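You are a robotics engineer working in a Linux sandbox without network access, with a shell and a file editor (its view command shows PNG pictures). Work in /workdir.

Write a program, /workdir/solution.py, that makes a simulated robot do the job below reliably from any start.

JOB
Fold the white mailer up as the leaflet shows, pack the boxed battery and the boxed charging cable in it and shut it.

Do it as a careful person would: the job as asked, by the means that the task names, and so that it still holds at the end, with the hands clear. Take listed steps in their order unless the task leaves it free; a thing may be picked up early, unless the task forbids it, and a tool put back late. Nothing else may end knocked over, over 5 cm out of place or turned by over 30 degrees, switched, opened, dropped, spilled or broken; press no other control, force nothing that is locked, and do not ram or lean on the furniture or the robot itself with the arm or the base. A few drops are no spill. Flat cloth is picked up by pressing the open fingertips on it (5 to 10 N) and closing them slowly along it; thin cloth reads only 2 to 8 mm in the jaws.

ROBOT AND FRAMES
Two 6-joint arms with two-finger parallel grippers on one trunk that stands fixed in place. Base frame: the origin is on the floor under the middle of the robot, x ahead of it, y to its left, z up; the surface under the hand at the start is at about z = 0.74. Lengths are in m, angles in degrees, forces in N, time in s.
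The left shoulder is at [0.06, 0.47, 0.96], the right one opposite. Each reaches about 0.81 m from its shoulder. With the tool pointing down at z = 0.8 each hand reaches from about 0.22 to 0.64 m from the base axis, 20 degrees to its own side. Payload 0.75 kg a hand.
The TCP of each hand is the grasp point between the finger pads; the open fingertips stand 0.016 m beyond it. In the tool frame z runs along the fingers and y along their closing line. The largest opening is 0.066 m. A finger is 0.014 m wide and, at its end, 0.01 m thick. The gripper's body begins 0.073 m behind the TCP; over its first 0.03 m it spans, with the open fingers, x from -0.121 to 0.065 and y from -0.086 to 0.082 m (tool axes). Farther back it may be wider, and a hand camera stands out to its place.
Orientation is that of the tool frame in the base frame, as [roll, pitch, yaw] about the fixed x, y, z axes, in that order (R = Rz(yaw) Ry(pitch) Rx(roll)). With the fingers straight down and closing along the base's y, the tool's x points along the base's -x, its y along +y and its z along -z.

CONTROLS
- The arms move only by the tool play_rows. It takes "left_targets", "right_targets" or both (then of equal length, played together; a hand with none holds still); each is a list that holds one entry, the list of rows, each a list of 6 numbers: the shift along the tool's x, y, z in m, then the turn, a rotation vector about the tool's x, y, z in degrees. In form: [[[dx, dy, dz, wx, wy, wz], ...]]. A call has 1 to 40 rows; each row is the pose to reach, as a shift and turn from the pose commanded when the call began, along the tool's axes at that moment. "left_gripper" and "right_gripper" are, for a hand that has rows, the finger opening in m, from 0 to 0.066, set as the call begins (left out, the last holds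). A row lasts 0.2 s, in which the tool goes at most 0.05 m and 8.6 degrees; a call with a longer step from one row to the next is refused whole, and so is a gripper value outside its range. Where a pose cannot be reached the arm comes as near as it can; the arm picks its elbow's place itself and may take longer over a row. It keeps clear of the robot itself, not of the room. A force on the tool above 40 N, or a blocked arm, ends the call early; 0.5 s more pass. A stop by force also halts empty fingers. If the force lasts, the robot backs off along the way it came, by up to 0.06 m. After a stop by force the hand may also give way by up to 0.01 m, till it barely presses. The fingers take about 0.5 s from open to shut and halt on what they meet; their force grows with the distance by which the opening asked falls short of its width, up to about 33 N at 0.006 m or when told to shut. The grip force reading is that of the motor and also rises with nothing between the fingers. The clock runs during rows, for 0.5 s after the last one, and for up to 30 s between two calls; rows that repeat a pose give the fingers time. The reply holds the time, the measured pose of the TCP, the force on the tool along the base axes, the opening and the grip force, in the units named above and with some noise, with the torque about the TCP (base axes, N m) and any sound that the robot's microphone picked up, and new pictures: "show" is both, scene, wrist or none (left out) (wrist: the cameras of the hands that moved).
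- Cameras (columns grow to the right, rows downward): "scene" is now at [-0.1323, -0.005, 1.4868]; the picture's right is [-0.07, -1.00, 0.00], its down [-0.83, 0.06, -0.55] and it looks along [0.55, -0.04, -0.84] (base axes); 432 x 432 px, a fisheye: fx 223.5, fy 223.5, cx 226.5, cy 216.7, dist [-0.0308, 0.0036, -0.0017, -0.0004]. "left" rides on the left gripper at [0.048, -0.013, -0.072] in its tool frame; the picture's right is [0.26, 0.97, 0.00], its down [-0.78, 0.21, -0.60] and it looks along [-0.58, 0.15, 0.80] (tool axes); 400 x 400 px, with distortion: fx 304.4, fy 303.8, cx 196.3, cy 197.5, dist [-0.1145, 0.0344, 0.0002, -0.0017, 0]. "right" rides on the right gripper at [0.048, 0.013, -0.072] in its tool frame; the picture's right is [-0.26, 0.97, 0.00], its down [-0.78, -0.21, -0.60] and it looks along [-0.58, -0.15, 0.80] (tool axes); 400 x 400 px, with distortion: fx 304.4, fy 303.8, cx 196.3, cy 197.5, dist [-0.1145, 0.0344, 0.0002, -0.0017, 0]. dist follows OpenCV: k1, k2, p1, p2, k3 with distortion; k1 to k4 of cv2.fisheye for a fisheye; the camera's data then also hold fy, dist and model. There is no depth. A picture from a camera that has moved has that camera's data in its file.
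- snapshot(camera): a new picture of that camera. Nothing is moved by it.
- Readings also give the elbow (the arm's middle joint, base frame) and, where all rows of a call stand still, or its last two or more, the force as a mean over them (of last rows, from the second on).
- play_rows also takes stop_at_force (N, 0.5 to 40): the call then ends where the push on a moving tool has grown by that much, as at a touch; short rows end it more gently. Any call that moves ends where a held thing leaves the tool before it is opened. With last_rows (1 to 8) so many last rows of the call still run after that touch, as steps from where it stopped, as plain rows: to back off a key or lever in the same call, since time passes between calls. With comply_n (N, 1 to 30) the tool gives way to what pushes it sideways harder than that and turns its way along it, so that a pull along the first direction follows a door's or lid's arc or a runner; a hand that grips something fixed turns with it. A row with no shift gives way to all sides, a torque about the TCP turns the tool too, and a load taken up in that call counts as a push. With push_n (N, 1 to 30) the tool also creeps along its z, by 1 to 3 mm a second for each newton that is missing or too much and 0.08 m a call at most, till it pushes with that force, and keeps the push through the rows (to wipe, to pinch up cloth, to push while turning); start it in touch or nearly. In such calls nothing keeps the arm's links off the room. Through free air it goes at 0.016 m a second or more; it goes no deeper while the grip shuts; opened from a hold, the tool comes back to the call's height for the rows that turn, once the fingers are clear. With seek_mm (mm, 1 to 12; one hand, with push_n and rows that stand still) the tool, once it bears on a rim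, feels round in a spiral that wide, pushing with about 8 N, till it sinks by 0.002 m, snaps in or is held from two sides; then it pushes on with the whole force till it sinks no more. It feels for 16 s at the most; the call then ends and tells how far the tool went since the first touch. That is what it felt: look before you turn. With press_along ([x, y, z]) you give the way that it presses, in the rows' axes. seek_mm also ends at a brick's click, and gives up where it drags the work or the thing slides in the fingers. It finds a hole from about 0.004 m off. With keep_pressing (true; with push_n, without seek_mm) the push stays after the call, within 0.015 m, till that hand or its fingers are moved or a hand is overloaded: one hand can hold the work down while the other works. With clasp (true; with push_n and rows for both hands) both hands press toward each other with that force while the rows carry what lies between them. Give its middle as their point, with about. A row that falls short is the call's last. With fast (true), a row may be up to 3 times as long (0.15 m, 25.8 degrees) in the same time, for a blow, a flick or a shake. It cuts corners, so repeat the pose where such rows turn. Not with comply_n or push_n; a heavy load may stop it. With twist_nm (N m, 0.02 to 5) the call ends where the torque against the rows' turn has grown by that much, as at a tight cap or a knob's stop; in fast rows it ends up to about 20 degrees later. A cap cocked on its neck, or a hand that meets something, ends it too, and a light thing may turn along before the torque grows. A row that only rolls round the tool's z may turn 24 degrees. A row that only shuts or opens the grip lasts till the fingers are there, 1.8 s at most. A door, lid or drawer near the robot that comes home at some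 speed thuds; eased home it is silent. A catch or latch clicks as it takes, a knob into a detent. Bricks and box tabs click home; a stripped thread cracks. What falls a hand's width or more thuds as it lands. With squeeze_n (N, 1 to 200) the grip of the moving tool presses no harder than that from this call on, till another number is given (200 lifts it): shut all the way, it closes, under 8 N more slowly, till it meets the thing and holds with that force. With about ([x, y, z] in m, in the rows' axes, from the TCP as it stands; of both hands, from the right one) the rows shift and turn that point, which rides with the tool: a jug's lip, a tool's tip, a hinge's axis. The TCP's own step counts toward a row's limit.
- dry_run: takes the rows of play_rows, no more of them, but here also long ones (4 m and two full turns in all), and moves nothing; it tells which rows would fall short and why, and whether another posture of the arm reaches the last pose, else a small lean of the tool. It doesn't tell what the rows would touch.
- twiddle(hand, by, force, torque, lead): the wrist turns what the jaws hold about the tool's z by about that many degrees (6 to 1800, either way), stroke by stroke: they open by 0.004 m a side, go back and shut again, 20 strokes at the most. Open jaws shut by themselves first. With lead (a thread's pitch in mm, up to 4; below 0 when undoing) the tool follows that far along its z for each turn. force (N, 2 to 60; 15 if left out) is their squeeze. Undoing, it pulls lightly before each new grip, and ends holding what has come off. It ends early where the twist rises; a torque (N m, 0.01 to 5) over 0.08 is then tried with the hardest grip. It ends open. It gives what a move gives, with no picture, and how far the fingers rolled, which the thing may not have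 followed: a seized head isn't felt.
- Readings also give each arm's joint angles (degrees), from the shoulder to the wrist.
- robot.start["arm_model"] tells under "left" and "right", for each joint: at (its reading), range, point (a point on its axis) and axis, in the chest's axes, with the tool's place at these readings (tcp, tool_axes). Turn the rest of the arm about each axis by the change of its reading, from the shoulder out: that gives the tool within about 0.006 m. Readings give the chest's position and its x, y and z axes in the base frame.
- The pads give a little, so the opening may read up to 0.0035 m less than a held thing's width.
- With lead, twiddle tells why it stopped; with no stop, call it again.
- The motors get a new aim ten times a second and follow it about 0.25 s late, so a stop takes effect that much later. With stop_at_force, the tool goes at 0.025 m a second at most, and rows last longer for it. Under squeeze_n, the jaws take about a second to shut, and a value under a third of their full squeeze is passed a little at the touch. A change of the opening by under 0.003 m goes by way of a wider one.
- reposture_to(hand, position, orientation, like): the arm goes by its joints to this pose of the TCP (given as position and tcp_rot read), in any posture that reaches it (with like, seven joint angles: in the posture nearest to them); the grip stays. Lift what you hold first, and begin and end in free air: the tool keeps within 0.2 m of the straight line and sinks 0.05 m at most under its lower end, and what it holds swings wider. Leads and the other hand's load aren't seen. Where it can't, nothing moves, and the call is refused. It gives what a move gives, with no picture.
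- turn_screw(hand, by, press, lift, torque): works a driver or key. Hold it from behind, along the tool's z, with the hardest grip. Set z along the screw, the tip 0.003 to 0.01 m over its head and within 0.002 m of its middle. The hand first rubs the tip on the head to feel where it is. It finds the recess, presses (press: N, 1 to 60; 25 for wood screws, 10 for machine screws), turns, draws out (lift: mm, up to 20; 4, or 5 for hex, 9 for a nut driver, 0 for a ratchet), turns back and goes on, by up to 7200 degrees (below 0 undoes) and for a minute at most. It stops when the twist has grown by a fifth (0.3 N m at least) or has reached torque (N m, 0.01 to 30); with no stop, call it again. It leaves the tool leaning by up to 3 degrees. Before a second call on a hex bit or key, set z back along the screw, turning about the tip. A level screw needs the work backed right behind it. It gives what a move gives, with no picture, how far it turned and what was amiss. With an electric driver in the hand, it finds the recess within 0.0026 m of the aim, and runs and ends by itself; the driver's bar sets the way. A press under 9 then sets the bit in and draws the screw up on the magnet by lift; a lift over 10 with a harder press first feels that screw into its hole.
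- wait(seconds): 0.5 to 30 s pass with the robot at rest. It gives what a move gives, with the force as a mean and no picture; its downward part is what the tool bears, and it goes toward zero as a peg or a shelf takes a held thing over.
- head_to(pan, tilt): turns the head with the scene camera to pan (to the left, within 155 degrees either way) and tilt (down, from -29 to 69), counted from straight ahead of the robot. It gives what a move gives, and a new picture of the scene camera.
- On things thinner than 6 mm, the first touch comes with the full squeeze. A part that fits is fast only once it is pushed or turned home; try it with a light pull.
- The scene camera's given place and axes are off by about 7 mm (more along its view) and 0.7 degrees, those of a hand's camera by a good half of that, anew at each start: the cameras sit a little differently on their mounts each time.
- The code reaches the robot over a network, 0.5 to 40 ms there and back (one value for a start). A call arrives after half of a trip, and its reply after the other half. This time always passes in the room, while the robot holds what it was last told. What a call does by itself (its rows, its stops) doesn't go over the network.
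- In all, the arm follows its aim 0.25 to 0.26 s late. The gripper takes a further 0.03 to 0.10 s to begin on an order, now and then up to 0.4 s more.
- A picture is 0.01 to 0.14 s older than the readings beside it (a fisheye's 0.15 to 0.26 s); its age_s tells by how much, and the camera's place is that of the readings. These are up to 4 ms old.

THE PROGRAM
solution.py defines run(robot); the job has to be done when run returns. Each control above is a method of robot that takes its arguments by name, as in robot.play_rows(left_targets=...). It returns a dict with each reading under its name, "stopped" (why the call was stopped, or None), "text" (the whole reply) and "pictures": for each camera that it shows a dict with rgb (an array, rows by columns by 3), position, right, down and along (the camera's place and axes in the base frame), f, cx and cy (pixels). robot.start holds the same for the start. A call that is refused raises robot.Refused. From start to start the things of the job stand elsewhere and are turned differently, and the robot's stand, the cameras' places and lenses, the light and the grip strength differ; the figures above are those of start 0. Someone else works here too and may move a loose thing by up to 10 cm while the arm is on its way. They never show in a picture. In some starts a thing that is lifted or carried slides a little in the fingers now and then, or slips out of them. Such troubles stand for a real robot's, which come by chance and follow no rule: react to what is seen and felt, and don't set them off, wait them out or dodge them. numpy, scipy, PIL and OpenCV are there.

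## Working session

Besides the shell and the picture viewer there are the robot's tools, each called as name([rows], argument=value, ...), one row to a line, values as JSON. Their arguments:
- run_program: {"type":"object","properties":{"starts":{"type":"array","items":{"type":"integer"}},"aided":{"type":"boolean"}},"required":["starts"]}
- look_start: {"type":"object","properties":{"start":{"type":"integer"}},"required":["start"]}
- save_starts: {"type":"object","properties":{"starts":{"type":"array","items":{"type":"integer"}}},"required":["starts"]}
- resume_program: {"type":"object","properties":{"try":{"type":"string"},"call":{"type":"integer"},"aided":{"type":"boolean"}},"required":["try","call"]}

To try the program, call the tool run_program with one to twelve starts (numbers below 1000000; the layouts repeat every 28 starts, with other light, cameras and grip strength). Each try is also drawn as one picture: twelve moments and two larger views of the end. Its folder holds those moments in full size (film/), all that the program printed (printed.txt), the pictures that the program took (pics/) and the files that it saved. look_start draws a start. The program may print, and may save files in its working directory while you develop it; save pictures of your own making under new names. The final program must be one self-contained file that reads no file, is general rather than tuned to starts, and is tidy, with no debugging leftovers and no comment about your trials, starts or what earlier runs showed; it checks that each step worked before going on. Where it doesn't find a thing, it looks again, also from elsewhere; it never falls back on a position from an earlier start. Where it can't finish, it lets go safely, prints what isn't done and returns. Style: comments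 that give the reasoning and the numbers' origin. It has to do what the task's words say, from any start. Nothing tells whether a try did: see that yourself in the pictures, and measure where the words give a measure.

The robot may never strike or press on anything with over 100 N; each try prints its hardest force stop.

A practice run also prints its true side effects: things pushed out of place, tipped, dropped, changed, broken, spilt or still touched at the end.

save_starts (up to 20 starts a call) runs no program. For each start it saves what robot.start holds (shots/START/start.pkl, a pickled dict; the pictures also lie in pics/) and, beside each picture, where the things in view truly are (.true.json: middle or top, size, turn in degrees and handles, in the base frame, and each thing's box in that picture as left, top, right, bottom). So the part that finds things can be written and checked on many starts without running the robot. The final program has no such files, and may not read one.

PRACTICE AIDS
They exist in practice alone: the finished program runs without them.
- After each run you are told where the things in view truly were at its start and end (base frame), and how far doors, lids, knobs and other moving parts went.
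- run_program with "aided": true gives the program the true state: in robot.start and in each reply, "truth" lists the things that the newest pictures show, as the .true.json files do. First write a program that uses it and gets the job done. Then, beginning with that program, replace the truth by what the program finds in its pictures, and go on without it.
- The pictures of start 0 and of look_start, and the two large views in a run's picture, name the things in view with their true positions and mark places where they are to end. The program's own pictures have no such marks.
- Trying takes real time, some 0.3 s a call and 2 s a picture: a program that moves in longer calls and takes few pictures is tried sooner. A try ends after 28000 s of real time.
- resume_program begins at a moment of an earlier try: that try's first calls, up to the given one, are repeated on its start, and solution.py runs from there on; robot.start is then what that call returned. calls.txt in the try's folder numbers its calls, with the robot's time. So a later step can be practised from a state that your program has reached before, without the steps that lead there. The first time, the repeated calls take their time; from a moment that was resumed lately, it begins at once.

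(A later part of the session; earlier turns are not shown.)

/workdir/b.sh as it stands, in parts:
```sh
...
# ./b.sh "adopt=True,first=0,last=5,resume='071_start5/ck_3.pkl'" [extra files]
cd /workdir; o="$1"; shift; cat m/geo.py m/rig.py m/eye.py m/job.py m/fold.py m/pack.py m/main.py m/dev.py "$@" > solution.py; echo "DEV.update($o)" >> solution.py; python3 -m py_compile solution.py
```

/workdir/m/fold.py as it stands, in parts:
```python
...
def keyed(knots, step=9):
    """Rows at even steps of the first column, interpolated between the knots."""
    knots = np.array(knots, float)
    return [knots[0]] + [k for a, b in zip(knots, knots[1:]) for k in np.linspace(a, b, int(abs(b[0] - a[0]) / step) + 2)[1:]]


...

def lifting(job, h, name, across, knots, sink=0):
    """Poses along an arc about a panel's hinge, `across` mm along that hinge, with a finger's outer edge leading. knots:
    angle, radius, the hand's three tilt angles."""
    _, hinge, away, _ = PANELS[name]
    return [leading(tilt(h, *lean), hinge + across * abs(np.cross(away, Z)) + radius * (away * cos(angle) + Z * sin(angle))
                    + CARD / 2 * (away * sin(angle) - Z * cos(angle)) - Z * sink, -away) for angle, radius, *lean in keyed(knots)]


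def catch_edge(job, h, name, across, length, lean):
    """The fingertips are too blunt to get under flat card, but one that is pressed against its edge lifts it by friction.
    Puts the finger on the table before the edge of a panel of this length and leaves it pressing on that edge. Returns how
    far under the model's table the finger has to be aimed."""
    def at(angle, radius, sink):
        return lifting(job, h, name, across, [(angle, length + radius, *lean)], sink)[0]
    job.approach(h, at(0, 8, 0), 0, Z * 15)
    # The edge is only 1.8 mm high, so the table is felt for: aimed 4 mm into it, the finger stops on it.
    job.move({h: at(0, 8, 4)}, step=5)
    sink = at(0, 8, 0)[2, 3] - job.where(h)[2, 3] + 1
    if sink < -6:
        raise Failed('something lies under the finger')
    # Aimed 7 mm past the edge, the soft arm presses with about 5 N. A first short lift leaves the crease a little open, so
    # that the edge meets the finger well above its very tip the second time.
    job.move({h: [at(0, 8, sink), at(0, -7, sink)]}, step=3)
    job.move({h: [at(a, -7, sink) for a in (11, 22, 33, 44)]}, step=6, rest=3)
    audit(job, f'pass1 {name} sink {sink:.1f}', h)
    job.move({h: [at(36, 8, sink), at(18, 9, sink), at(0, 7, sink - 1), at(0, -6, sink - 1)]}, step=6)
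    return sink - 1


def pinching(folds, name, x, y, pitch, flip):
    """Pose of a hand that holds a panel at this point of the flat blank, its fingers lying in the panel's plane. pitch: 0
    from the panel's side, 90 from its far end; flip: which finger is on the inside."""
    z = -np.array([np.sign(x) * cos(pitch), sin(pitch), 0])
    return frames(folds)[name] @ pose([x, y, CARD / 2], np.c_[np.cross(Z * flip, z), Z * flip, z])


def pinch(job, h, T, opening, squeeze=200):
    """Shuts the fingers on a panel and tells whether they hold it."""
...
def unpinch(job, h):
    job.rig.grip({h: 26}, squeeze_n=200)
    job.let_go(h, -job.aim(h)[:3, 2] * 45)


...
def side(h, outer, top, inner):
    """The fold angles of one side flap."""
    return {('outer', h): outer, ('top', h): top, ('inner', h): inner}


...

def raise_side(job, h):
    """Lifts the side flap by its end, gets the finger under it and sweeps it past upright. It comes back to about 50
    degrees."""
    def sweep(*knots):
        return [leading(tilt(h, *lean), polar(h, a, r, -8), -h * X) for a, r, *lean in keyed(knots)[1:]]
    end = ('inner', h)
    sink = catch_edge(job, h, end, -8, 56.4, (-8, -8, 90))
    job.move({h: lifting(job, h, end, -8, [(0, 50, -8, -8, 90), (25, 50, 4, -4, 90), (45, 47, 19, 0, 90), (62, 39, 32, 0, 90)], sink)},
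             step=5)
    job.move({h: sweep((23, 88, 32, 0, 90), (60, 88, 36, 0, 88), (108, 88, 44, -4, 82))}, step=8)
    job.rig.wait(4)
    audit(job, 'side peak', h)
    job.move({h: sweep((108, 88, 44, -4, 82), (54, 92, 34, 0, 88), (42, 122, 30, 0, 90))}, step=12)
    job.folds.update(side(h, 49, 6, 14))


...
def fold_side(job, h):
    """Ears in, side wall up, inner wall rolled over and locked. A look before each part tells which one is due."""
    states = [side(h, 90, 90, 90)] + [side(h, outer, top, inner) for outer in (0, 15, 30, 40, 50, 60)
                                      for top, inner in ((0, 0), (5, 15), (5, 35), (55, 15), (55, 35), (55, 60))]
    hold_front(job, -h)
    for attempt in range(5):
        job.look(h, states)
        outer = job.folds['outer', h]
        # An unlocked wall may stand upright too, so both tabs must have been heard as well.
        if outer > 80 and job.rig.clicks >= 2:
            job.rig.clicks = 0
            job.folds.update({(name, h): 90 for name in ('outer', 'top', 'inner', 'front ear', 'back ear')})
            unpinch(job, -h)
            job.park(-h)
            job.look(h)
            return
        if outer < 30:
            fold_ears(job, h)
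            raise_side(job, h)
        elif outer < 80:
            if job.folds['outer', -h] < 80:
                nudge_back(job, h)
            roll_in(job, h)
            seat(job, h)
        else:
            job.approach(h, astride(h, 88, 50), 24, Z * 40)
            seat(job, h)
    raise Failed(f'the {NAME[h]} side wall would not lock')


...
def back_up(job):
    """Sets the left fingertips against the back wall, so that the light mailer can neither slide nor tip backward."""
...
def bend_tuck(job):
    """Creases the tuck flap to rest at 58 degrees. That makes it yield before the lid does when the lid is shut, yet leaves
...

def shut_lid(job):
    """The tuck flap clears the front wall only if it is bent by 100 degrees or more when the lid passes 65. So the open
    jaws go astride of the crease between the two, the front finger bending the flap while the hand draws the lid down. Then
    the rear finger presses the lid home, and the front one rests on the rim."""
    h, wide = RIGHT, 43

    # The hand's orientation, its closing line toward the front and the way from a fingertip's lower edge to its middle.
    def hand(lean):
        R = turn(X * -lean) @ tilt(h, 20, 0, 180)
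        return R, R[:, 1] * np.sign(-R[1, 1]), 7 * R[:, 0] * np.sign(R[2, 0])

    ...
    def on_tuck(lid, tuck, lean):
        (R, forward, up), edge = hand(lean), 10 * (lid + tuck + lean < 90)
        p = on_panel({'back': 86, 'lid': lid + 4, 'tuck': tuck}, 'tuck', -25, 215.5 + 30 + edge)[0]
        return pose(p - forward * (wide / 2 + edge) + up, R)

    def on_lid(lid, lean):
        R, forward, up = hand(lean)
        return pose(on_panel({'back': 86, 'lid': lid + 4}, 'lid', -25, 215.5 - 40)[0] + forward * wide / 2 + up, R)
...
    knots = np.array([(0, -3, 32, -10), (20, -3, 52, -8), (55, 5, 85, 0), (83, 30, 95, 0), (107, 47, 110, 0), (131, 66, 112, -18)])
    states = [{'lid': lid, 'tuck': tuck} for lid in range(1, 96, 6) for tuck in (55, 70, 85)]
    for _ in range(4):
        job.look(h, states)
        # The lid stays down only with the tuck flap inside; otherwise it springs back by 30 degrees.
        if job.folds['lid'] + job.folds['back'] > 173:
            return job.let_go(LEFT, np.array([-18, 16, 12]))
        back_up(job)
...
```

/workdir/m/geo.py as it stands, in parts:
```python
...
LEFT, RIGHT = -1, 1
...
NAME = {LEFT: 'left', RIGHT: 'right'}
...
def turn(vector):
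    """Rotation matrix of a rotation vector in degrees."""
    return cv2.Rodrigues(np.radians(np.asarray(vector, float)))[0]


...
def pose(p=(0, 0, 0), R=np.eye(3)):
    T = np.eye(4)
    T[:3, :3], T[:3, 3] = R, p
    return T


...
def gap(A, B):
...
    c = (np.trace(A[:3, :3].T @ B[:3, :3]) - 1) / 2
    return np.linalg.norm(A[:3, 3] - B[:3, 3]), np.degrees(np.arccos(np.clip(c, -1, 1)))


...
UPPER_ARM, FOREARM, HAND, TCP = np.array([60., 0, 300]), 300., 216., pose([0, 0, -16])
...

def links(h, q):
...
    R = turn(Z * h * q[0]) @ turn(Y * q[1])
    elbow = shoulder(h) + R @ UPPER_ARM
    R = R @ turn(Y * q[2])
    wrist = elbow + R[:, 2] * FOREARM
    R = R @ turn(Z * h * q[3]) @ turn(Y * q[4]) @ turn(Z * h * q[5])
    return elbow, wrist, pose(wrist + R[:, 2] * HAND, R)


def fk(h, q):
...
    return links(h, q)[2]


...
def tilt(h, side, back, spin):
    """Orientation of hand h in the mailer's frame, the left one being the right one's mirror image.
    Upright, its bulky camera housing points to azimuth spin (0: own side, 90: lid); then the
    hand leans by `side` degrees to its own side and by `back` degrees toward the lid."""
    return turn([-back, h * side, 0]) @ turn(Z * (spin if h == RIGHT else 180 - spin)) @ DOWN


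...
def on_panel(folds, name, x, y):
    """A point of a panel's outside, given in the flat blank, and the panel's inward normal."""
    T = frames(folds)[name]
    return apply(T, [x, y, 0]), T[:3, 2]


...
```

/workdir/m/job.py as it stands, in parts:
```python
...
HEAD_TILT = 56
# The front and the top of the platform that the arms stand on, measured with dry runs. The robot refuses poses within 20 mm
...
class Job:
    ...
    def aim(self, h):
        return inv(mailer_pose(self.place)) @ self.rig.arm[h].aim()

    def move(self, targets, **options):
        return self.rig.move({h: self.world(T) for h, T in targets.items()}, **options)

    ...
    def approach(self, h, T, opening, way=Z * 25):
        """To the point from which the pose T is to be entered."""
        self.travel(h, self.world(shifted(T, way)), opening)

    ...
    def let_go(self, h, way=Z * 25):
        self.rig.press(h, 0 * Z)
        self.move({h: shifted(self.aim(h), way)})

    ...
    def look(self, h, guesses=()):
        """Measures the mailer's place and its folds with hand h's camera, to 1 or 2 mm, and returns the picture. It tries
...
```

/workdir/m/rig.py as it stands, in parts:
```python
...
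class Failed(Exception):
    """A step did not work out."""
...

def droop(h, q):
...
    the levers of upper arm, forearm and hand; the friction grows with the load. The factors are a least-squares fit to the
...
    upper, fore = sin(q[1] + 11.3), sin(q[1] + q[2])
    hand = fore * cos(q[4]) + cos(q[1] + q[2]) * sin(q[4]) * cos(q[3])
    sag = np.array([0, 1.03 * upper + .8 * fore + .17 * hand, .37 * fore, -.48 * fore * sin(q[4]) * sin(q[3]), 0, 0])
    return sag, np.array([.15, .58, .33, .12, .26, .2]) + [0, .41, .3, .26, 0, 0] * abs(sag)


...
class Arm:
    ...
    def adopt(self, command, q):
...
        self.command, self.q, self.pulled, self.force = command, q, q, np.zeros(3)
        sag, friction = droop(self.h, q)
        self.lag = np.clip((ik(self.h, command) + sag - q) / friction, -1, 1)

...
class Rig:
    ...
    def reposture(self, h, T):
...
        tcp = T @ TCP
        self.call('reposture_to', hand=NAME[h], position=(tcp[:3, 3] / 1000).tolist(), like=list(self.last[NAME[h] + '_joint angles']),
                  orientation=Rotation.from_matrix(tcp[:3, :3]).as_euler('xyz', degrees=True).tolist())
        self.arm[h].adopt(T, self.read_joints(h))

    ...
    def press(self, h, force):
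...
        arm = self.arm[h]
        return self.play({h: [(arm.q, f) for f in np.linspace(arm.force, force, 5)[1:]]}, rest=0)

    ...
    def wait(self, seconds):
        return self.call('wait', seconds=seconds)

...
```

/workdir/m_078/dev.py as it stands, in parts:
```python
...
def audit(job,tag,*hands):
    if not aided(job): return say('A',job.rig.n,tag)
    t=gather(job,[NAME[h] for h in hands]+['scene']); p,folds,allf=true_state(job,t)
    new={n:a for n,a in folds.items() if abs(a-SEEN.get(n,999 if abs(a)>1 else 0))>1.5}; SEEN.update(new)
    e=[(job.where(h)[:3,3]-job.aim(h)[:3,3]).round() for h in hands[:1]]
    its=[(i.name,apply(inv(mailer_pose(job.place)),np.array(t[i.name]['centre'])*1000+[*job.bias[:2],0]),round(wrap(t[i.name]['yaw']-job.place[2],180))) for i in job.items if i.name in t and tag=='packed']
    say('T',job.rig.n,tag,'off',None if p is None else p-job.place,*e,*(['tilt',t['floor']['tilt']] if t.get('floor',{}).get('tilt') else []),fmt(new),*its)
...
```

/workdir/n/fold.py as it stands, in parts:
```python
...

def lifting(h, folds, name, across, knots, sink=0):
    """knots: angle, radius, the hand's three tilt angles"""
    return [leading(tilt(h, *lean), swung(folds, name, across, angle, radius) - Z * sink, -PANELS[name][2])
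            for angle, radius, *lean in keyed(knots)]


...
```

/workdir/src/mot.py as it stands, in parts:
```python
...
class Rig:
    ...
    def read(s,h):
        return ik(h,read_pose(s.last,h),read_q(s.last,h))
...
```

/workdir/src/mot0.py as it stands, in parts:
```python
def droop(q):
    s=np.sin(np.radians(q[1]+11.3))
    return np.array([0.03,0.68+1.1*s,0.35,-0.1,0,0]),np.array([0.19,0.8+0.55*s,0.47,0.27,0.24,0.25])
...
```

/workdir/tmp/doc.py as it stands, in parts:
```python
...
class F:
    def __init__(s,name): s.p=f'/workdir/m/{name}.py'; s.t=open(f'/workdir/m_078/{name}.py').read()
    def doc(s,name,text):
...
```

```bash
cd /workdir; export OMP_NUM_THREADS=1; python3 - <<'E'
import re
def edit(name,*pairs):
    s=open(f'm/{name}.py').read()
    for a,b in pairs:
        assert a in s,(name,a); s=s.replace(a,b)
    open(f'm/{name}.py','w').write(s)
s=open('m/fold.py').read()
s=s[:s.index('def shut_lid(')]+'''def lid_hand(lean):
    """Orientation of the hand that shuts the lid, its closing line toward the front and the way from a fingertip's lower edge
    to its middle. It works at x = -25: beside the front wall's notch and nearly opposite the left hand."""
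    R = turn(X * -lean) @ tilt(RIGHT, 20, 0, 180)
    return R, R[:, 1] * np.sign(-R[1, 1]), 7 * R[:, 0] * np.sign(R[2, 0])


def lower_lid(job, wide):
    """The tuck flap clears the front wall only if it is bent by 100 degrees or more when the lid passes 65. So the open jaws
    go astride of the crease between the two, the front finger bending the flap while the hand draws the lid down."""
    def on_tuck(lid, tuck, lean):
        (R, forward, up), edge = lid_hand(lean), 10 * (lid + tuck + lean < 90)
        p = on_panel({'back': 90, 'lid': lid, 'tuck': tuck}, 'tuck', -25, 215.5 + 30 + edge)[0] + BACK_LEAN
        return pose(p - forward * (wide / 2 + edge) + up, R)
    # Progress, lid angle, tuck angle and the hand's lean toward the lid.
    knots = [(0, -3, 32, -10), (20, -3, 52, -8), (55, 5, 85, 0), (83, 30, 95, 0), (107, 47, 110, 0), (131, 66, 112, -18)]
    start = job.folds['lid'] - 3 if job.folds['lid'] > 12 else -3
    path = [on_tuck(max(lid, start), tuck, lean) for _, lid, tuck, lean in keyed(knots, 6)]
    job.approach(RIGHT, path[0], wide, Z * 8)
    job.move({RIGHT: path}, step=5.5)
    audit(job, 'lid 66', RIGHT)


def press_lid(job, wide):
    """The rear finger presses the lid home until the front one rests on the rim, and holds it there for the crease to set."""
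    def on_lid(lid, lean):
        R, forward, up = lid_hand(lean)
        return pose(on_panel({'back': 90, 'lid': lid}, 'lid', -25, 215.5 - 40)[0] + BACK_LEAN + forward * wide / 2 + up, R)
    path = [on_lid(*knot) for knot in keyed([(66, -18), (76, -2), (90, -2)], 3)]
    if gap(job.aim(RIGHT), path[0])[0] > 60:
        job.approach(RIGHT, path[0], wide)
    job.move({RIGHT: path}, step=4)
    job.rig.press(RIGHT, -5 * Z)
    job.rig.wait(8)
    audit(job, 'pressed', RIGHT)
    job.let_go(RIGHT, Z * 60)
    job.folds.update({'lid': 94, 'tuck': 86})


def open_lid(job):
    """Stands the lid up again after its tuck flap has come down outside the front wall. The flap then sticks out about level,
    where it can be taken from the side."""
    def path(first, last):
        return [pinching({**job.folds, 'lid': lid, 'tuck': 38}, 'tuck', 58, 215.5 + 30, 8, -1)
                for lid, in keyed([[first], [last]], 6)]
    if pinch(job, RIGHT, path(job.folds['lid'], 0)[0], 44):
        job.rig.press(RIGHT, -3 * Z)
        job.move({RIGHT: path(job.folds['lid'], -5)}, step=6)
        job.rig.wait(5)
        audit(job, 'reopened', RIGHT)
        job.move({RIGHT: path(-5, 6)}, step=6, push={RIGHT: 0 * Z})
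        job.folds.update({'lid': 6, 'tuck': 38})
        unpinch(job, RIGHT)


def shut_lid(job):
    """Shuts the lid. It stays down only with the tuck flap inside; otherwise it springs back to 58 degrees."""
    states = [{'lid': lid, 'tuck': tuck} for lid in range(1, 96, 6) for tuck in (32, 55, 70, 85)]
    # With this opening the rear finger just meets the lid when the front one has bent the flap far enough.
    wide, creased = 43, True
    for _ in range(8):
        job.look(RIGHT, states)
        if job.folds['lid'] + job.folds['back'] > 173:
            return job.let_go(LEFT, np.array([-18, 16, 12]))
        back_up(job)
        job.look(RIGHT)
        if job.folds['lid'] > 68:
            press_lid(job, wide)
        elif job.folds['lid'] > 25:
            open_lid(job)
            creased = False
        elif not creased:
            bend_tuck(job)
            creased = True
        else:
            lower_lid(job, wide)
            press_lid(job, wide)
    raise Failed('the lid did not stay shut')
'''
# the back wall rests at 86: keep the same hinge line as before
s=s.replace("on_panel({'back': 90, 'lid': lid, 'tuck': tuck}, 'tuck', -25, 215.5 + 30 + edge)[0] + BACK_LEAN","on_panel({'back': 86, 'lid': lid + 4, 'tuck': tuck}, 'tuck', -25, 215.5 + 30 + edge)[0]")
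s=s.replace("on_panel({'back': 90, 'lid': lid}, 'lid', -25, 215.5 - 40)[0] + BACK_LEAN + forward","on_panel({'back': 86, 'lid': lid + 4}, 'lid', -25, 215.5 - 40)[0] + forward")
s=s.replace("# Progress, lid angle, tuck angle and the hand's lean toward the lid.","# Progress, the lid's angle from upright (the back wall rests 4 degrees short of that), tuck angle and the hand's lean.")
open('m/fold.py','w').write(s)
edit('fold',("def lifting(job, h,","def lifting(h,"),("lifting(job, h,","lifting(h,"),("for attempt in range(5):\n        job.look(h, states)","for _ in range(5):\n        job.look(h, states)"),
 ("the soft arm presses with about 5 N.","the soft arm presses a few newtons."),
 ("def raise_side","def raise_side"))
s=open('m/fold.py').read()
s=re.sub(r'(or they block the side wall\.) The back\s+one\s+comes\s+first,\s+since\s+the\s+front\s+one\s+would\s+lie\s+in\s+its\s+way\.',r'\1',s); open('m/fold.py','w').write(s)
edit('geo',('''def links(h, q):
    """Elbow, wrist and the pose of the hand at the joint angles q."""''','''def fk(h, q):
    """The pose of hand h at the joint angles q."""'''),('''    return elbow, wrist, pose(wrist + R[:, 2] * HAND, R)


def fk(h, q):
    """The pose of hand h at the joint angles q."""
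    return links(h, q)[2]
''','''    return pose(wrist + R[:, 2] * HAND, R)
'''))
edit('rig',("def droop(h, q)","def droop(q)"),("droop(self.h, q)","droop(q)"),
 ("""position=(tcp[:3, 3] / 1000).tolist(), like=list(self.last[NAME[h] + '_joint angles']),
                  orientation=Rotation.from_matrix(tcp[:3, :3]).as_euler('xyz', degrees=True).tolist())""","""position=(tcp[:3, 3] / 1000).tolist(),
                  orientation=Rotation.from_matrix(tcp[:3, :3]).as_euler('xyz', degrees=True).tolist(),
                  like=list(self.last[NAME[h] + '_joint angles']))"""))
edit('job',(", measured with dry runs.",", as measured on it."))
E
for n in eye job fold pack rig; do awk -v n=$n 'length>130{print n":"FNR": "$0}' m/$n.py; done; grep -n -A1 "Folds both ears" m/fold.py; grep -n -B2 "^PLATFORM" m/job.py
```

```text
eye:138:         expected = (found | (sample(colour, uv - 3 * normal)[:, 1:].sum(1) * sample(colour, uv + 3 * normal)[:, 1:].sum(1) > 0.5)).sum()
eye:243:         other = refine(max(({**folds, **guess} for guess in guesses), key=lambda angles: (cover(view, faces(at, angles)) * vote).sum()))
eye:310:             fit = fit_outline(view, self.colour(view), lambda x: self.faces(shifted(mailer_pose(place + x[:3]), Z * (level + x[3]))),
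job:49:         return room if cloud is None else min(room, np.min(hand_distance(T, opening, cloud), initial=room), fingers[:, 2].min() - TABLE)
job:136:         near, yaws = ((350, 0), range(-180, 180, 3)) if self.place is None else (self.place[:2], self.place[2] + np.arange(-45, 46, 3))
fold:146:         job.move({h: lifting(h, 'front', -45, [(0, 50, 4, 24, 0), (45, 50, 10, 10, 0), (75, 44, 15, -4, 3)], sink)}, step=5, rest=0)
fold:180:         return [pinching({'back': wall, ear: angle}, ear, -88.4 - 28, 53.6 + 46, pitch, -1) for wall, angle, pitch in keyed(knots, 7)]
fold:264:             return pushing({wall: np.interp(a, (0, 90), (job.folds[wall], 92)), ear: a}, ear, h * (88.4 + along), sign * (53.6 + up), R)
pack:21:     return max(((mailer_pose(place + [0, 0, way + skew]) @ GRASP, skew) for way in (0, 180) for skew in (0, -10, 10)), key=merit)[0]
pack:41:     return job.folds['outer', RIGHT] > 80 and item.place is not None and (abs(corners_in_mailer(job, item)[:, :2] - [0, 4]) < [80, 51]).all()
256:    """Folds both ears of one side in. They have to rest at 80 degrees or more, or they block the side wall."""
257-    # Where on the ear to push, the hand's tilt at the start and at the end, and the angle to aim at.
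6-# The front and the top of the platform that the arms stand on, as measured on it. The robot refuses poses within 20 mm
7-# of it. The leaflet stands beyond x = 630 and leans away.
8:PLATFORM = 172, 826
```

```bash
cd /workdir; ls; wc -l m/*; cat b.sh; cat fin.py
```

```text
__pycache__
b.sh
design.py
fin.py
last.sh
lg.py
m
m_075
m_078
mont.py
n
o.sh
pics
runs
shots
solution.py
src
start0
tmp
  112 m/dev.py
  394 m/eye.py
  534 m/fold.py
  277 m/geo.py
  165 m/job.py
   60 m/main.py
  238 m/pack.py
  217 m/rig.py
 1997 total
#!/bin/bash
# ./b.sh "adopt=True,first=0,last=5,resume='071_start5/ck_3.pkl'" [extra files]
cd /workdir; o="$1"; shift; cat m/geo.py m/rig.py m/eye.py m/job.py m/fold.py m/pack.py m/main.py m/dev.py "$@" > solution.py; echo "DEV.update($o)" >> solution.py; python3 -m py_compile solution.py
# builds the clean solution.py from m/ (dev hooks stripped)
import re,ast
t=''.join(open(f'/workdir/m/{n}.py').read() for n in 'geo rig eye job fold pack main'.split())
t='\n'.join(l for l in t.split('\n') if not re.match(r'\s*(say|audit|audit_item|audit_held|note_call|note_trouble|check_hands)\(|\s*found = audit_look\(',l))
ast.parse(t); assert not re.search(r'\b(say|audit\w*|note_\w+|check_hands|DEV|truth|open)\(',t)
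open('/workdir/solution.py','w').write(t); print(len(t.split('\n')),'lines, longest',max(map(len,t.split('\n'))))
```

```bash
cd /workdir; cat m/geo.py m/rig.py
```

```text
"""Folds the white mailer, packs the boxed battery and the boxed cable in it and shuts it.

Lengths are in mm, angles in degrees, forces in N. The pose of a hand is that of the middle between its fingertips.
The mailer's frame lies on the table under the middle of its floor: x to the right, y toward the lid, z up. Its place is
(x, y, yaw) in the base frame. A fold angle is 0 in the flat blank and 90 in the finished box.

Three things shape the program:
- The fingertips lie several mm from where they are read, so both arms are first calibrated on the flat blank. From then on
  a model of the mailer is fitted to a hand camera's picture before and after each fold.
- A crease gives way elastically for about 12 degrees and keeps 0.585 of the angle at which it is held for 6 s. So a panel
  that has to stand at a right angle is bent to 150 degrees and held there.
- A crease needs 2 N at the wall's edge, but the mailer weighs only 0.45 N. So one hand holds it while the other folds.

The hands' leans were chosen in the model below for the most room to the card, the other hand and the joint limits.
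"""
import re
from collections import namedtuple

import cv2
import numpy as np
from scipy.optimize import least_squares
from scipy.sparse.csgraph import dijkstra
from scipy.spatial import ConvexHull
from scipy.spatial.transform import Rotation

# A hand's number is also the sign of x on its side of the mailer.
LEFT, RIGHT = -1, 1
HANDS = (LEFT, RIGHT)
NAME = {LEFT: 'left', RIGHT: 'right'}
# The height of the work surface, as the robot's description gives it.
TABLE = 740.0
X, Y, Z = np.eye(3)


def sin(a):
    return np.sin(np.radians(a))


def cos(a):
    return np.cos(np.radians(a))


def unit(v):
    return np.asarray(v, float) / np.linalg.norm(v)


def turn(vector):
    """Rotation matrix of a rotation vector in degrees."""
    return cv2.Rodrigues(np.radians(np.asarray(vector, float)))[0]


def turn_of(R):
    return np.degrees(Rotation.from_matrix(R).as_rotvec())


def pose(p=(0, 0, 0), R=np.eye(3)):
    T = np.eye(4)
    T[:3, :3], T[:3, 3] = R, p
    return T


def inv(T):
    return pose(-T[:3, :3].T @ T[:3, 3], T[:3, :3].T)


def apply(T, P):
    return np.asarray(P, float) @ T[:3, :3].T + T[:3, 3]


def twist(x):
    """The pose of six numbers: a shift and a rotation vector."""
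    return pose(x[:3], turn(x[3:]))


def between(A, B, t):
    return pose(A[:3, 3] + (B[:3, 3] - A[:3, 3]) * t, A[:3, :3] @ turn(turn_of(A[:3, :3].T @ B[:3, :3]) * t))


def gap(A, B):
    """Distance and angle between two poses."""
    c = (np.trace(A[:3, :3].T @ B[:3, :3]) - 1) / 2
    return np.linalg.norm(A[:3, 3] - B[:3, 3]), np.degrees(np.arccos(np.clip(c, -1, 1)))


def shifted(T, d):
    return pose(T[:3, 3] + d, T[:3, :3])


def wrap(a, period=360):
    return (a + period / 2) % period - period / 2


# ---------------------------------------------------------------- arms
# The links' lengths are those of robot.start['arm_model']. The hand is counted from the wrist to the fingertips, which
# stand 16 mm beyond the robot's TCP.
UPPER_ARM, FOREARM, HAND, TCP = np.array([60., 0, 300]), 300., 216., pose([0, 0, -16])
DOWN = np.diag([-1., 1, -1])


def shoulder(h):
    return np.array([60., -470 * h, 960])


def fk(h, q):
    """The pose of hand h at the joint angles q."""
    R = turn(Z * h * q[0]) @ turn(Y * q[1])
    elbow = shoulder(h) + R @ UPPER_ARM
    R = R @ turn(Y * q[2])
    wrist = elbow + R[:, 2] * FOREARM
    R = R @ turn(Z * h * q[3]) @ turn(Y * q[4]) @ turn(Z * h * q[5])
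    return pose(wrist + R[:, 2] * HAND, R)


def ik(h, T):
    """The joint angles for a pose, with the elbow up and the wrist not flipped. The last three axes meet in the wrist, so
    the first three joints place it and the others turn the hand."""
    w = T[:3, 3] - T[:3, 2] * HAND - shoulder(h)
    upper, kink = np.linalg.norm(UPPER_ARM), np.arctan2(UPPER_ARM[0], UPPER_ARM[2])
    bend = np.arccos(np.clip((w @ w - upper ** 2 - FOREARM ** 2) / (2 * upper * FOREARM), -1, 1))
    waist = np.degrees(np.arctan2(w[1], w[0]))
    lift = np.degrees(np.arctan2(np.hypot(w[0], w[1]), w[2]) - kink
                      - np.arctan2(FOREARM * np.sin(bend), upper + FOREARM * np.cos(bend)))
    elbow = np.degrees(bend + kink)
    M = (turn(Z * waist) @ turn(Y * (lift + elbow))).T @ T[:3, :3]
    roll, pitch, spin = np.degrees([np.arctan2(M[1, 2], M[0, 2]), np.arccos(np.clip(M[2, 2], -1, 1)),
                                    np.arctan2(M[2, 1], -M[2, 0])])
    return np.array([h * waist, lift, elbow, h * roll, pitch, h * spin])


def joint_room(q):
    """Degrees left to the nearest of the joints' ranges (less a margin), to the stretched elbow and to the straight wrist.
    The robot gives up its commanded pose at a row that it can't reach, so no such row may be sent."""
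    return min(68 - q[1], q[2] - 18, 165 - q[2], 165 - abs(q[3]), q[4] - 12, 123 - q[4], 172 - abs(q[5]))


def tilt(h, side, back, spin):
    """Orientation of hand h in the mailer's frame, the left one being the right one's mirror image.
    Upright, its bulky camera housing points to azimuth spin (0: own side, 90: lid); then the
    hand leans by `side` degrees to its own side and by `back` degrees toward the lid."""
    return turn([-back, h * side, 0]) @ turn(Z * (spin if h == RIGHT else 180 - spin)) @ DOWN


class Solid:
    """A convex part of the gripper."""

    def __init__(self, corners):
        self.corners = np.array(corners, float)
        self.planes = np.unique(ConvexHull(self.corners).equations.round(6), axis=0)

    @classmethod
    def block(cls, xs, ys, depths):
        return cls([(x, y, -d) for x in xs for y in ys for d in depths])

    def distance(self, P):
        """Distances of points from the solid; they come out somewhat short near its edges, which is the safe side."""
        return (P @ self.planes[:, :3].T + self.planes[:, 3]).max(1)


def finger_solid(sections):
    """sections: depth behind the tip, half width and thickness there."""
    return Solid([(s * half, y, -depth) for depth, half, thick in sections for s in (-1, 1) for y in (0, thick)])


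# The fingertip (14 by 10 mm) and the front of the body (89 mm behind the tips, x from -121 to 65, y within 86) are as the
# robot's description gives them; the taper and the body's division are measured in pictures. The body is the finger rail,
# the camera housing, the small camera and the wrist.
FINGERTIP = Solid.block((-7, 7), (0, 10), (0, 20))
FINGER = finger_solid([(20, 12, 10), (64, 28, 29), (86, 28, 38)])
BODY = [Solid.block((-30, 30), (-84, 84), (88, 119)),
        Solid.block((-121, 0), (-23, 23), (97, 152)),
        Solid.block((0, 65), (-27, 27), (77, 110)),
        Solid.block((-33, 33), (-40, 40), (119, 240))]


def hand_distance(T, opening, P):
    """Distances of the points P from the fingertips, the rest of the fingers and the body of a hand at T."""
    L = apply(inv(T), P)
    F = np.c_[L[:, 0], abs(L[:, 1]) - opening / 2, L[:, 2]]
    return FINGERTIP.distance(F), FINGER.distance(F), np.min([b.distance(L) for b in BODY], 0)


def solid_points(solid):
    c = solid.corners
    pairs = [(a, b) for i, a in enumerate(c) for b in c[:i]]
    return np.unique(np.round([a + (b - a) * t for a, b in pairs for t in (0, .25, .5, .75, 1)]), axis=0)


FINGER_POINTS = np.r_[FINGERTIP.corners, solid_points(FINGER)[::3], FINGER.corners]
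BODY_POINTS = np.concatenate([solid_points(b) for b in BODY])


def hand_points(T, opening):
    """Points on the fingers and on the body of a hand at T."""
    F = FINGER_POINTS + Y * opening / 2
    return apply(T, np.r_[F, F * [1, -1, 1]]), apply(T, BODY_POINTS)


# ---------------------------------------------------------------- mailer
# The card's thickness and all outlines are measured on the flat blank, in the mailer's frame. Floor: 181.4 by 107.2. Walls:
# 58 high. Each side flap is an outer wall, a 4.8 mm top and an inner wall with two tabs that lock into the floor. The ears
# of the front and back walls get trapped between the two.
CARD = 1.8


def mirrored(half):
    return half + [(-x, y) for x, y in half[::-1]]


def make_panels():
    """name: (parent, point on the hinge, direction away from the hinge, outline in the flat blank)"""
    panels = {
        'floor': (None, (0, 0), (0, 1), mirrored([(90.7, -53.6), (90.7, 53.6)])),
        'front': ('floor', (0, -53.6), (0, -1),
                  mirrored([(4, -101.4), (9.5, -106), (11, -111.6), (88.4, -111.6), (88.4, -53.6)])),
        'back': ('floor', (0, 53.6), (0, 1), mirrored([(88.4, 53.6), (88.4, 111.6)])),
        'lid': ('back', (0, 111.6), (0, 1), mirrored([(82.3, 111.6), (82.3, 215.5)])),
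        'tuck': ('lid', (0, 215.5), (0, 1),
                 mirrored([(79.3, 215.5), (79.3, 248.5), (77.8, 256), (73.5, 262.7), (67, 267), (59.3, 268.5)]))}
    ear = [(88.4, 55.6), (137, 58.5), (137, 94.8), (112.5, 108.8), (88.4, 110.3)]
    for s in HANDS:
        for name, parent, x0, outline in (
                ('front ear', 'front', 88.4, [(x, -y) for x, y in ear]),
                ('back ear', 'back', 88.4, ear),
                ('wing', 'lid', 82.3, [(82.3, 113), (100, 119.5), (108, 126), (117, 136.5), (131.3, 158),
                                       (131.3, 195), (82.3, 212.5)]),
                ('outer', 'floor', 90.7, [(90.7, -54.8), (148.8, -54.8), (148.8, 54.8), (90.7, 54.8)]),
                ('top', ('outer', s), 148.8, [(148.8, -51.8), (153.6, -51.8), (153.6, 51.8), (148.8, 51.8)]),
                ('inner', ('top', s), 153.6, [(x, y) for y, x in mirrored(
                    [(51.8, 153.6), (48.8, 210), (38, 210), (38, 211.5), (19, 211.5), (19, 210)])])):
            panels[name, s] = (parent, (s * x0, 0), (s, 0), [(s * x, y) for x, y in outline])
    return {name: (parent, np.r_[at, CARD / 2], np.r_[away, 0.], np.array([(x, y, CARD / 2) for x, y in outline]))
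            for name, (parent, at, away, outline) in panels.items()}


def spread(outline, step):
    """Points along an outline and on a grid inside it."""
    rim = [a + (b - a) * t for a, b in zip(outline, np.roll(outline, -1, 0))
           for t in np.linspace(0, 1, int(np.linalg.norm(b - a) / step * 1.5) + 1, endpoint=False)]
    low, high = outline.min(0), outline.max(0)
    grid = [(x, y, low[2]) for x in np.arange(low[0] + step, high[0], step) for y in np.arange(low[1] + step, high[1], step)
            if cv2.pointPolygonTest(outline[:, :2].astype(np.float32), (x, y), False) > 0]
    return np.array(rim + grid)


PANELS = make_panels()
PANEL_POINTS = {name: spread(panel[3], 11) for name, panel in PANELS.items()}


def frames(folds):
    """Where each panel of the flat blank has gone at these fold angles, in the mailer's frame."""
    out = {}
    for name, (parent, at, away, _) in PANELS.items():
        R = turn(np.cross(away, Z) * folds.get(name, 0))
        out[name] = out[parent] @ pose(at - R @ at, R) if parent else np.eye(4)
    return out


def mailer_pose(place):
    return pose([place[0], place[1], TABLE], turn(Z * place[2]))


def on_panel(folds, name, x, y):
    """A point of a panel's outside, given in the flat blank, and the panel's inward normal."""
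    T = frames(folds)[name]
    return apply(T, [x, y, 0]), T[:3, 2]


def tip_reach(R, direction, opening=0):
    """How far the fingertips stand out from their middle in a direction."""
    d = R.T @ direction
    return 7 * abs(d[0]) + (10 + opening / 2) * abs(d[1])


def pushing(folds, name, x, y, R):
    """Pose in which the shut fingertips touch a panel's outside about this point."""
    p, n = on_panel(folds, name, x, y)
    return pose(p - n * tip_reach(R, n), R)


# ---------------------------------------------------------------- motion
class Failed(Exception):
    """A step did not work out."""


# The joints are springs. Their stiffness (N m per radian, turned into N mm per degree) is the motors' torque over the
# difference between commanded and read angle.
STIFFNESS = np.radians([80, 130, 220, 20, 50, 10]) * 1000
# Parked hands are out of each other's way and leave the head's camera a free view of the work.
PARK = {h: pose([300, -400 * h, 985], DOWN) for h in HANDS}
WIDEST = 66


def droop(q):
    """How far each joint sags under the arm's weight and how far its friction holds it back, in degrees. The sag follows
    the levers of upper arm, forearm and hand; the friction grows with the load. The factors are a least-squares fit to the
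    difference between commanded and read angles."""
    upper, fore = sin(q[1] + 11.3), sin(q[1] + q[2])
    hand = fore * cos(q[4]) + cos(q[1] + q[2]) * sin(q[4]) * cos(q[3])
    sag = np.array([0, 1.03 * upper + .8 * fore + .17 * hand, .37 * fore, -.48 * fore * sin(q[4]) * sin(q[3]), 0, 0])
    return sag, np.array([.15, .58, .33, .12, .26, .2]) + [0, .41, .3, .26, 0, 0] * abs(sag)


def jacobian(h, q):
    """The fingertips' way in mm per radian of each joint."""
    tip = fk(h, q)[:3, 3]
    return np.array([fk(h, q + 0.01 * e)[:3, 3] - tip for e in np.eye(6)]).T / np.radians(0.01)


class Arm:
    """What is asked of one arm. q: the joint readings aimed at; force: what the fingertips are to press with; command: the
    pose that the robot is told for that; lag: the side (-1 to 1) on which each joint's friction holds; zero, mount: the
    errors of the joint readings and of the camera's seat."""

    def __init__(self, h):
        self.h = h
        self.zero, self.mount = np.zeros(6), np.zeros(6)
        self.opening = WIDEST

    def adopt(self, command, q):
        """Takes over a pose that the robot was sent to by other means than rows."""
        self.command, self.q, self.pulled, self.force = command, q, q, np.zeros(3)
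        sag, friction = droop(q)
        self.lag = np.clip((ik(self.h, command) + sag - q) / friction, -1, 1)

    def aim(self):
        """The true pose that the hand is meant to have."""
        return fk(self.h, self.q + self.zero)

    def spare(self, T):
        return joint_room(ik(self.h, T) - self.zero)

    def joints(self, T):
        if self.spare(T) < 0:
            say('unreachable', ik(self.h, T), T[:3, 3])
            raise Failed(f'the {NAME[self.h]} hand cannot reach a pose')
        return ik(self.h, T) - self.zero

    def command_for(self, q, force):
        """The pose to command so that the soft joints come to rest at q and press with this force. The force readings carry
        up to 15 N of friction, so a light push is better set through the springs than by them."""
        pulled = q + (jacobian(self.h, q).T @ force / STIFFNESS if force.any() else 0)
        self.lag = np.clip(self.lag + (pulled - self.pulled) / 0.1, -1, 1)
        self.q, self.pulled, self.force = q, pulled, force
        sag, friction = droop(q)
        return fk(self.h, pulled - sag + friction * self.lag)


class Rig:
    """Both arms, moved in true poses in the base frame."""

    def __init__(self, robot):
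        self.robot, self.last = robot, robot.start
        self.arm = {h: Arm(h) for h in HANDS}
        self.clicks = 0

    def call(self, name, **args):
        """Calls the robot, keeps its readings and counts the clicks that its microphone hears."""
        try:
            reply = getattr(self.robot, name)(**args)
        except self.robot.Refused as refusal:
            raise Failed(str(refusal))
        note_call(self, name, reply)
        if 'left_position' in reply:
            self.last = reply
        self.clicks += ''.join(re.findall('heard:.*', reply['text'])).count('click')
        return reply

    def read_pose(self, h):
        R = Rotation.from_euler('xyz', self.last[NAME[h] + '_tcp_rot'], degrees=True).as_matrix()
        return pose(np.array(self.last[NAME[h] + '_position']) * 1000, R) @ inv(TCP)

    def read_joints(self, h):
        return ik(h, self.read_pose(h))

    def tip(self, h):
        """The hand's true pose, by the calibrated readings."""
        return fk(h, self.read_joints(h) + self.arm[h].zero)

    def width(self, h):
        return self.last[NAME[h] + '_gripper_width'] * 1000

    def reposture(self, h, T):
        """Rows are relative to the robot's commanded pose; this sets that pose to a known one."""
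        tcp = T @ TCP
        self.call('reposture_to', hand=NAME[h], position=(tcp[:3, 3] / 1000).tolist(),
                  orientation=Rotation.from_matrix(tcp[:3, :3]).as_euler('xyz', degrees=True).tolist(),
                  like=list(self.last[NAME[h] + '_joint angles']))
        self.arm[h].adopt(T, self.read_joints(h))

    def resync(self, h):
        """Aims the arm at where it is, without any push."""
        arm = self.arm[h]
        arm.pulled, arm.lag = self.read_joints(h), np.zeros(6)
        self.reposture(h, arm.command_for(arm.pulled, np.zeros(3)))

    def play(self, paths, rest=1, grip=None, **options):
        """paths: for each hand a list of (joints, force), one entry per row. The last is repeated `rest` times."""
        count, first = max(map(len, paths.values())) + rest, 0
        check_hands(self, paths, grip)
        while first < count:
            args, last = dict(options), min(count, first + 40)
            states = {h: [dict(vars(self.arm[h]))] for h in HANDS}
            for h, path in paths.items():
                arm = self.arm[h]
                origin, rows = inv(arm.command @ TCP), []
                for i in range(first, last):
                    T = arm.command_for(*path[min(i, len(path) - 1)])
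                    shift, angle = gap(arm.command @ TCP, T @ TCP)
                    # A row may go 50 mm and 8.6 degrees at most.
                    arm.command = between(arm.command, T, 1 / max(1, shift / 46, angle / 8.3))
                    step = origin @ arm.command @ TCP
                    rows.append(np.r_[step[:3, 3] / 1000, turn_of(step[:3, :3])].tolist())
                    states[h].append(dict(vars(arm)))
                args[NAME[h] + '_targets'] = [rows]
                if grip and h in grip and first == 0:
                    args[NAME[h] + '_gripper'] = grip[h] / 1000
            reply = self.call('play_rows', **args)
            if reply['stopped']:
                # A stop resets the commanded poses, so they are set again: after a collision four rows back along the way.
                # 'The held thing left the tool' also comes when card slides out from between the fingers on purpose; then
                # the rows go on, and it is the grip's width that tells whether a box was lost.
                row = re.search(r'row (\d+)', reply['stopped'])
                row, harmless = int(row[1]) if row else last - first, 'left the tool' in reply['stopped']
                for h in HANDS:
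                    state = states[h][int(np.clip(row if harmless else row - 4, 0, len(states[h]) - 1))]
                    self.reposture(h, state['command'])
                    vars(self.arm[h]).update(state)
                last = first + row
            for h in grip or ():
                self.arm[h].opening = grip[h]
            if reply['stopped'] and not harmless:
                raise Failed(reply['stopped'])
            first = last
        return reply

    def move(self, targets, step=12, push=None, **options):
        """Straight lines through the poses given for each hand, `step` mm a row. push: for each hand the force to press
        with from now on."""
        targets = {h: [T] if np.ndim(T) == 2 else T for h, T in targets.items()}
        at = {h: self.arm[h].aim() for h in targets}
        force = {h: np.array((push or {}).get(h, self.arm[h].force), float) for h in targets}
        paths = {h: [] for h in targets}
        for k in range(max(map(len, targets.values()))):
            to = {h: poses[min(k, len(poses) - 1)] for h, poses in targets.items()}
            shift, angle = np.max([gap(at[h], to[h]) for h in targets], 0)
            rows = int(np.ceil(max(shift / step, angle / 5.5, 0.5) - 0.01))
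            for h in targets:
                paths[h] += [(self.arm[h].joints(between(at[h], to[h], (i + 1) / rows)), force[h]) for i in range(rows)]
            at = to
        return self.play(paths, **options)

    def swing(self, routes, **options):
        """Through the joint positions given for each hand, evenly in the joints and slower at each end."""
        paths = {}
        for h, route in routes.items():
            paths[h] = []
            for a, b in zip([self.arm[h].q] + route, route):
                poses = [fk(h, q) for q in np.linspace(a, b, 11)]
                shift, angle = 10 * np.max([gap(A, B) for A, B in zip(poses, poses[1:])], 0)
                rows = int(max(shift / 35, angle / 7)) + 1
                paths[h] += [(a + (b - a) * min(1, (i + 1) / (rows + 0.3)), np.zeros(3)) for i in range(rows + 1)]
        reply = self.play(paths, **options)
        for h in routes:
            arm = self.arm[h]
            shift, angle = gap(self.tip(h), arm.aim())
            # Sag and friction are known to about 3 mm; a greater miss means that the robot cut a row short.
            if shift > 4 or angle > 2:
                say('RESYNC', h, shift, angle)
                q = arm.q
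                self.reposture(h, arm.command)
                reply = self.play({h: [(q, np.zeros(3))]}, **options)
        return reply

    def press(self, h, force):
        """Builds up or takes away a push where the hand is."""
        arm = self.arm[h]
        return self.play({h: [(arm.q, f) for f in np.linspace(arm.force, force, 5)[1:]]}, rest=0)

    def steady(self, h):
        """Makes a hand hold the mailer still and lightly down. The allowance for friction is taken out, because under it
        the joints would creep on along their last way."""
        self.press(h, -2 * Z)
        self.arm[h].lag = np.zeros(6)
        self.play({h: [(self.arm[h].q, self.arm[h].force)]}, rest=0)

    def grip(self, openings, rest=4, **options):
        return self.play({h: [(self.arm[h].q, self.arm[h].force)] for h in openings}, rest, openings, **options)

    def wait(self, seconds):
        return self.call('wait', seconds=seconds)

    def view(self, h):
        arm, picture = self.arm[h], self.call('snapshot', camera=NAME[h])['pictures'][NAME[h]]
        return View(picture, hand_camera(h, self.read_joints(h), arm.zero, arm.mount))
```

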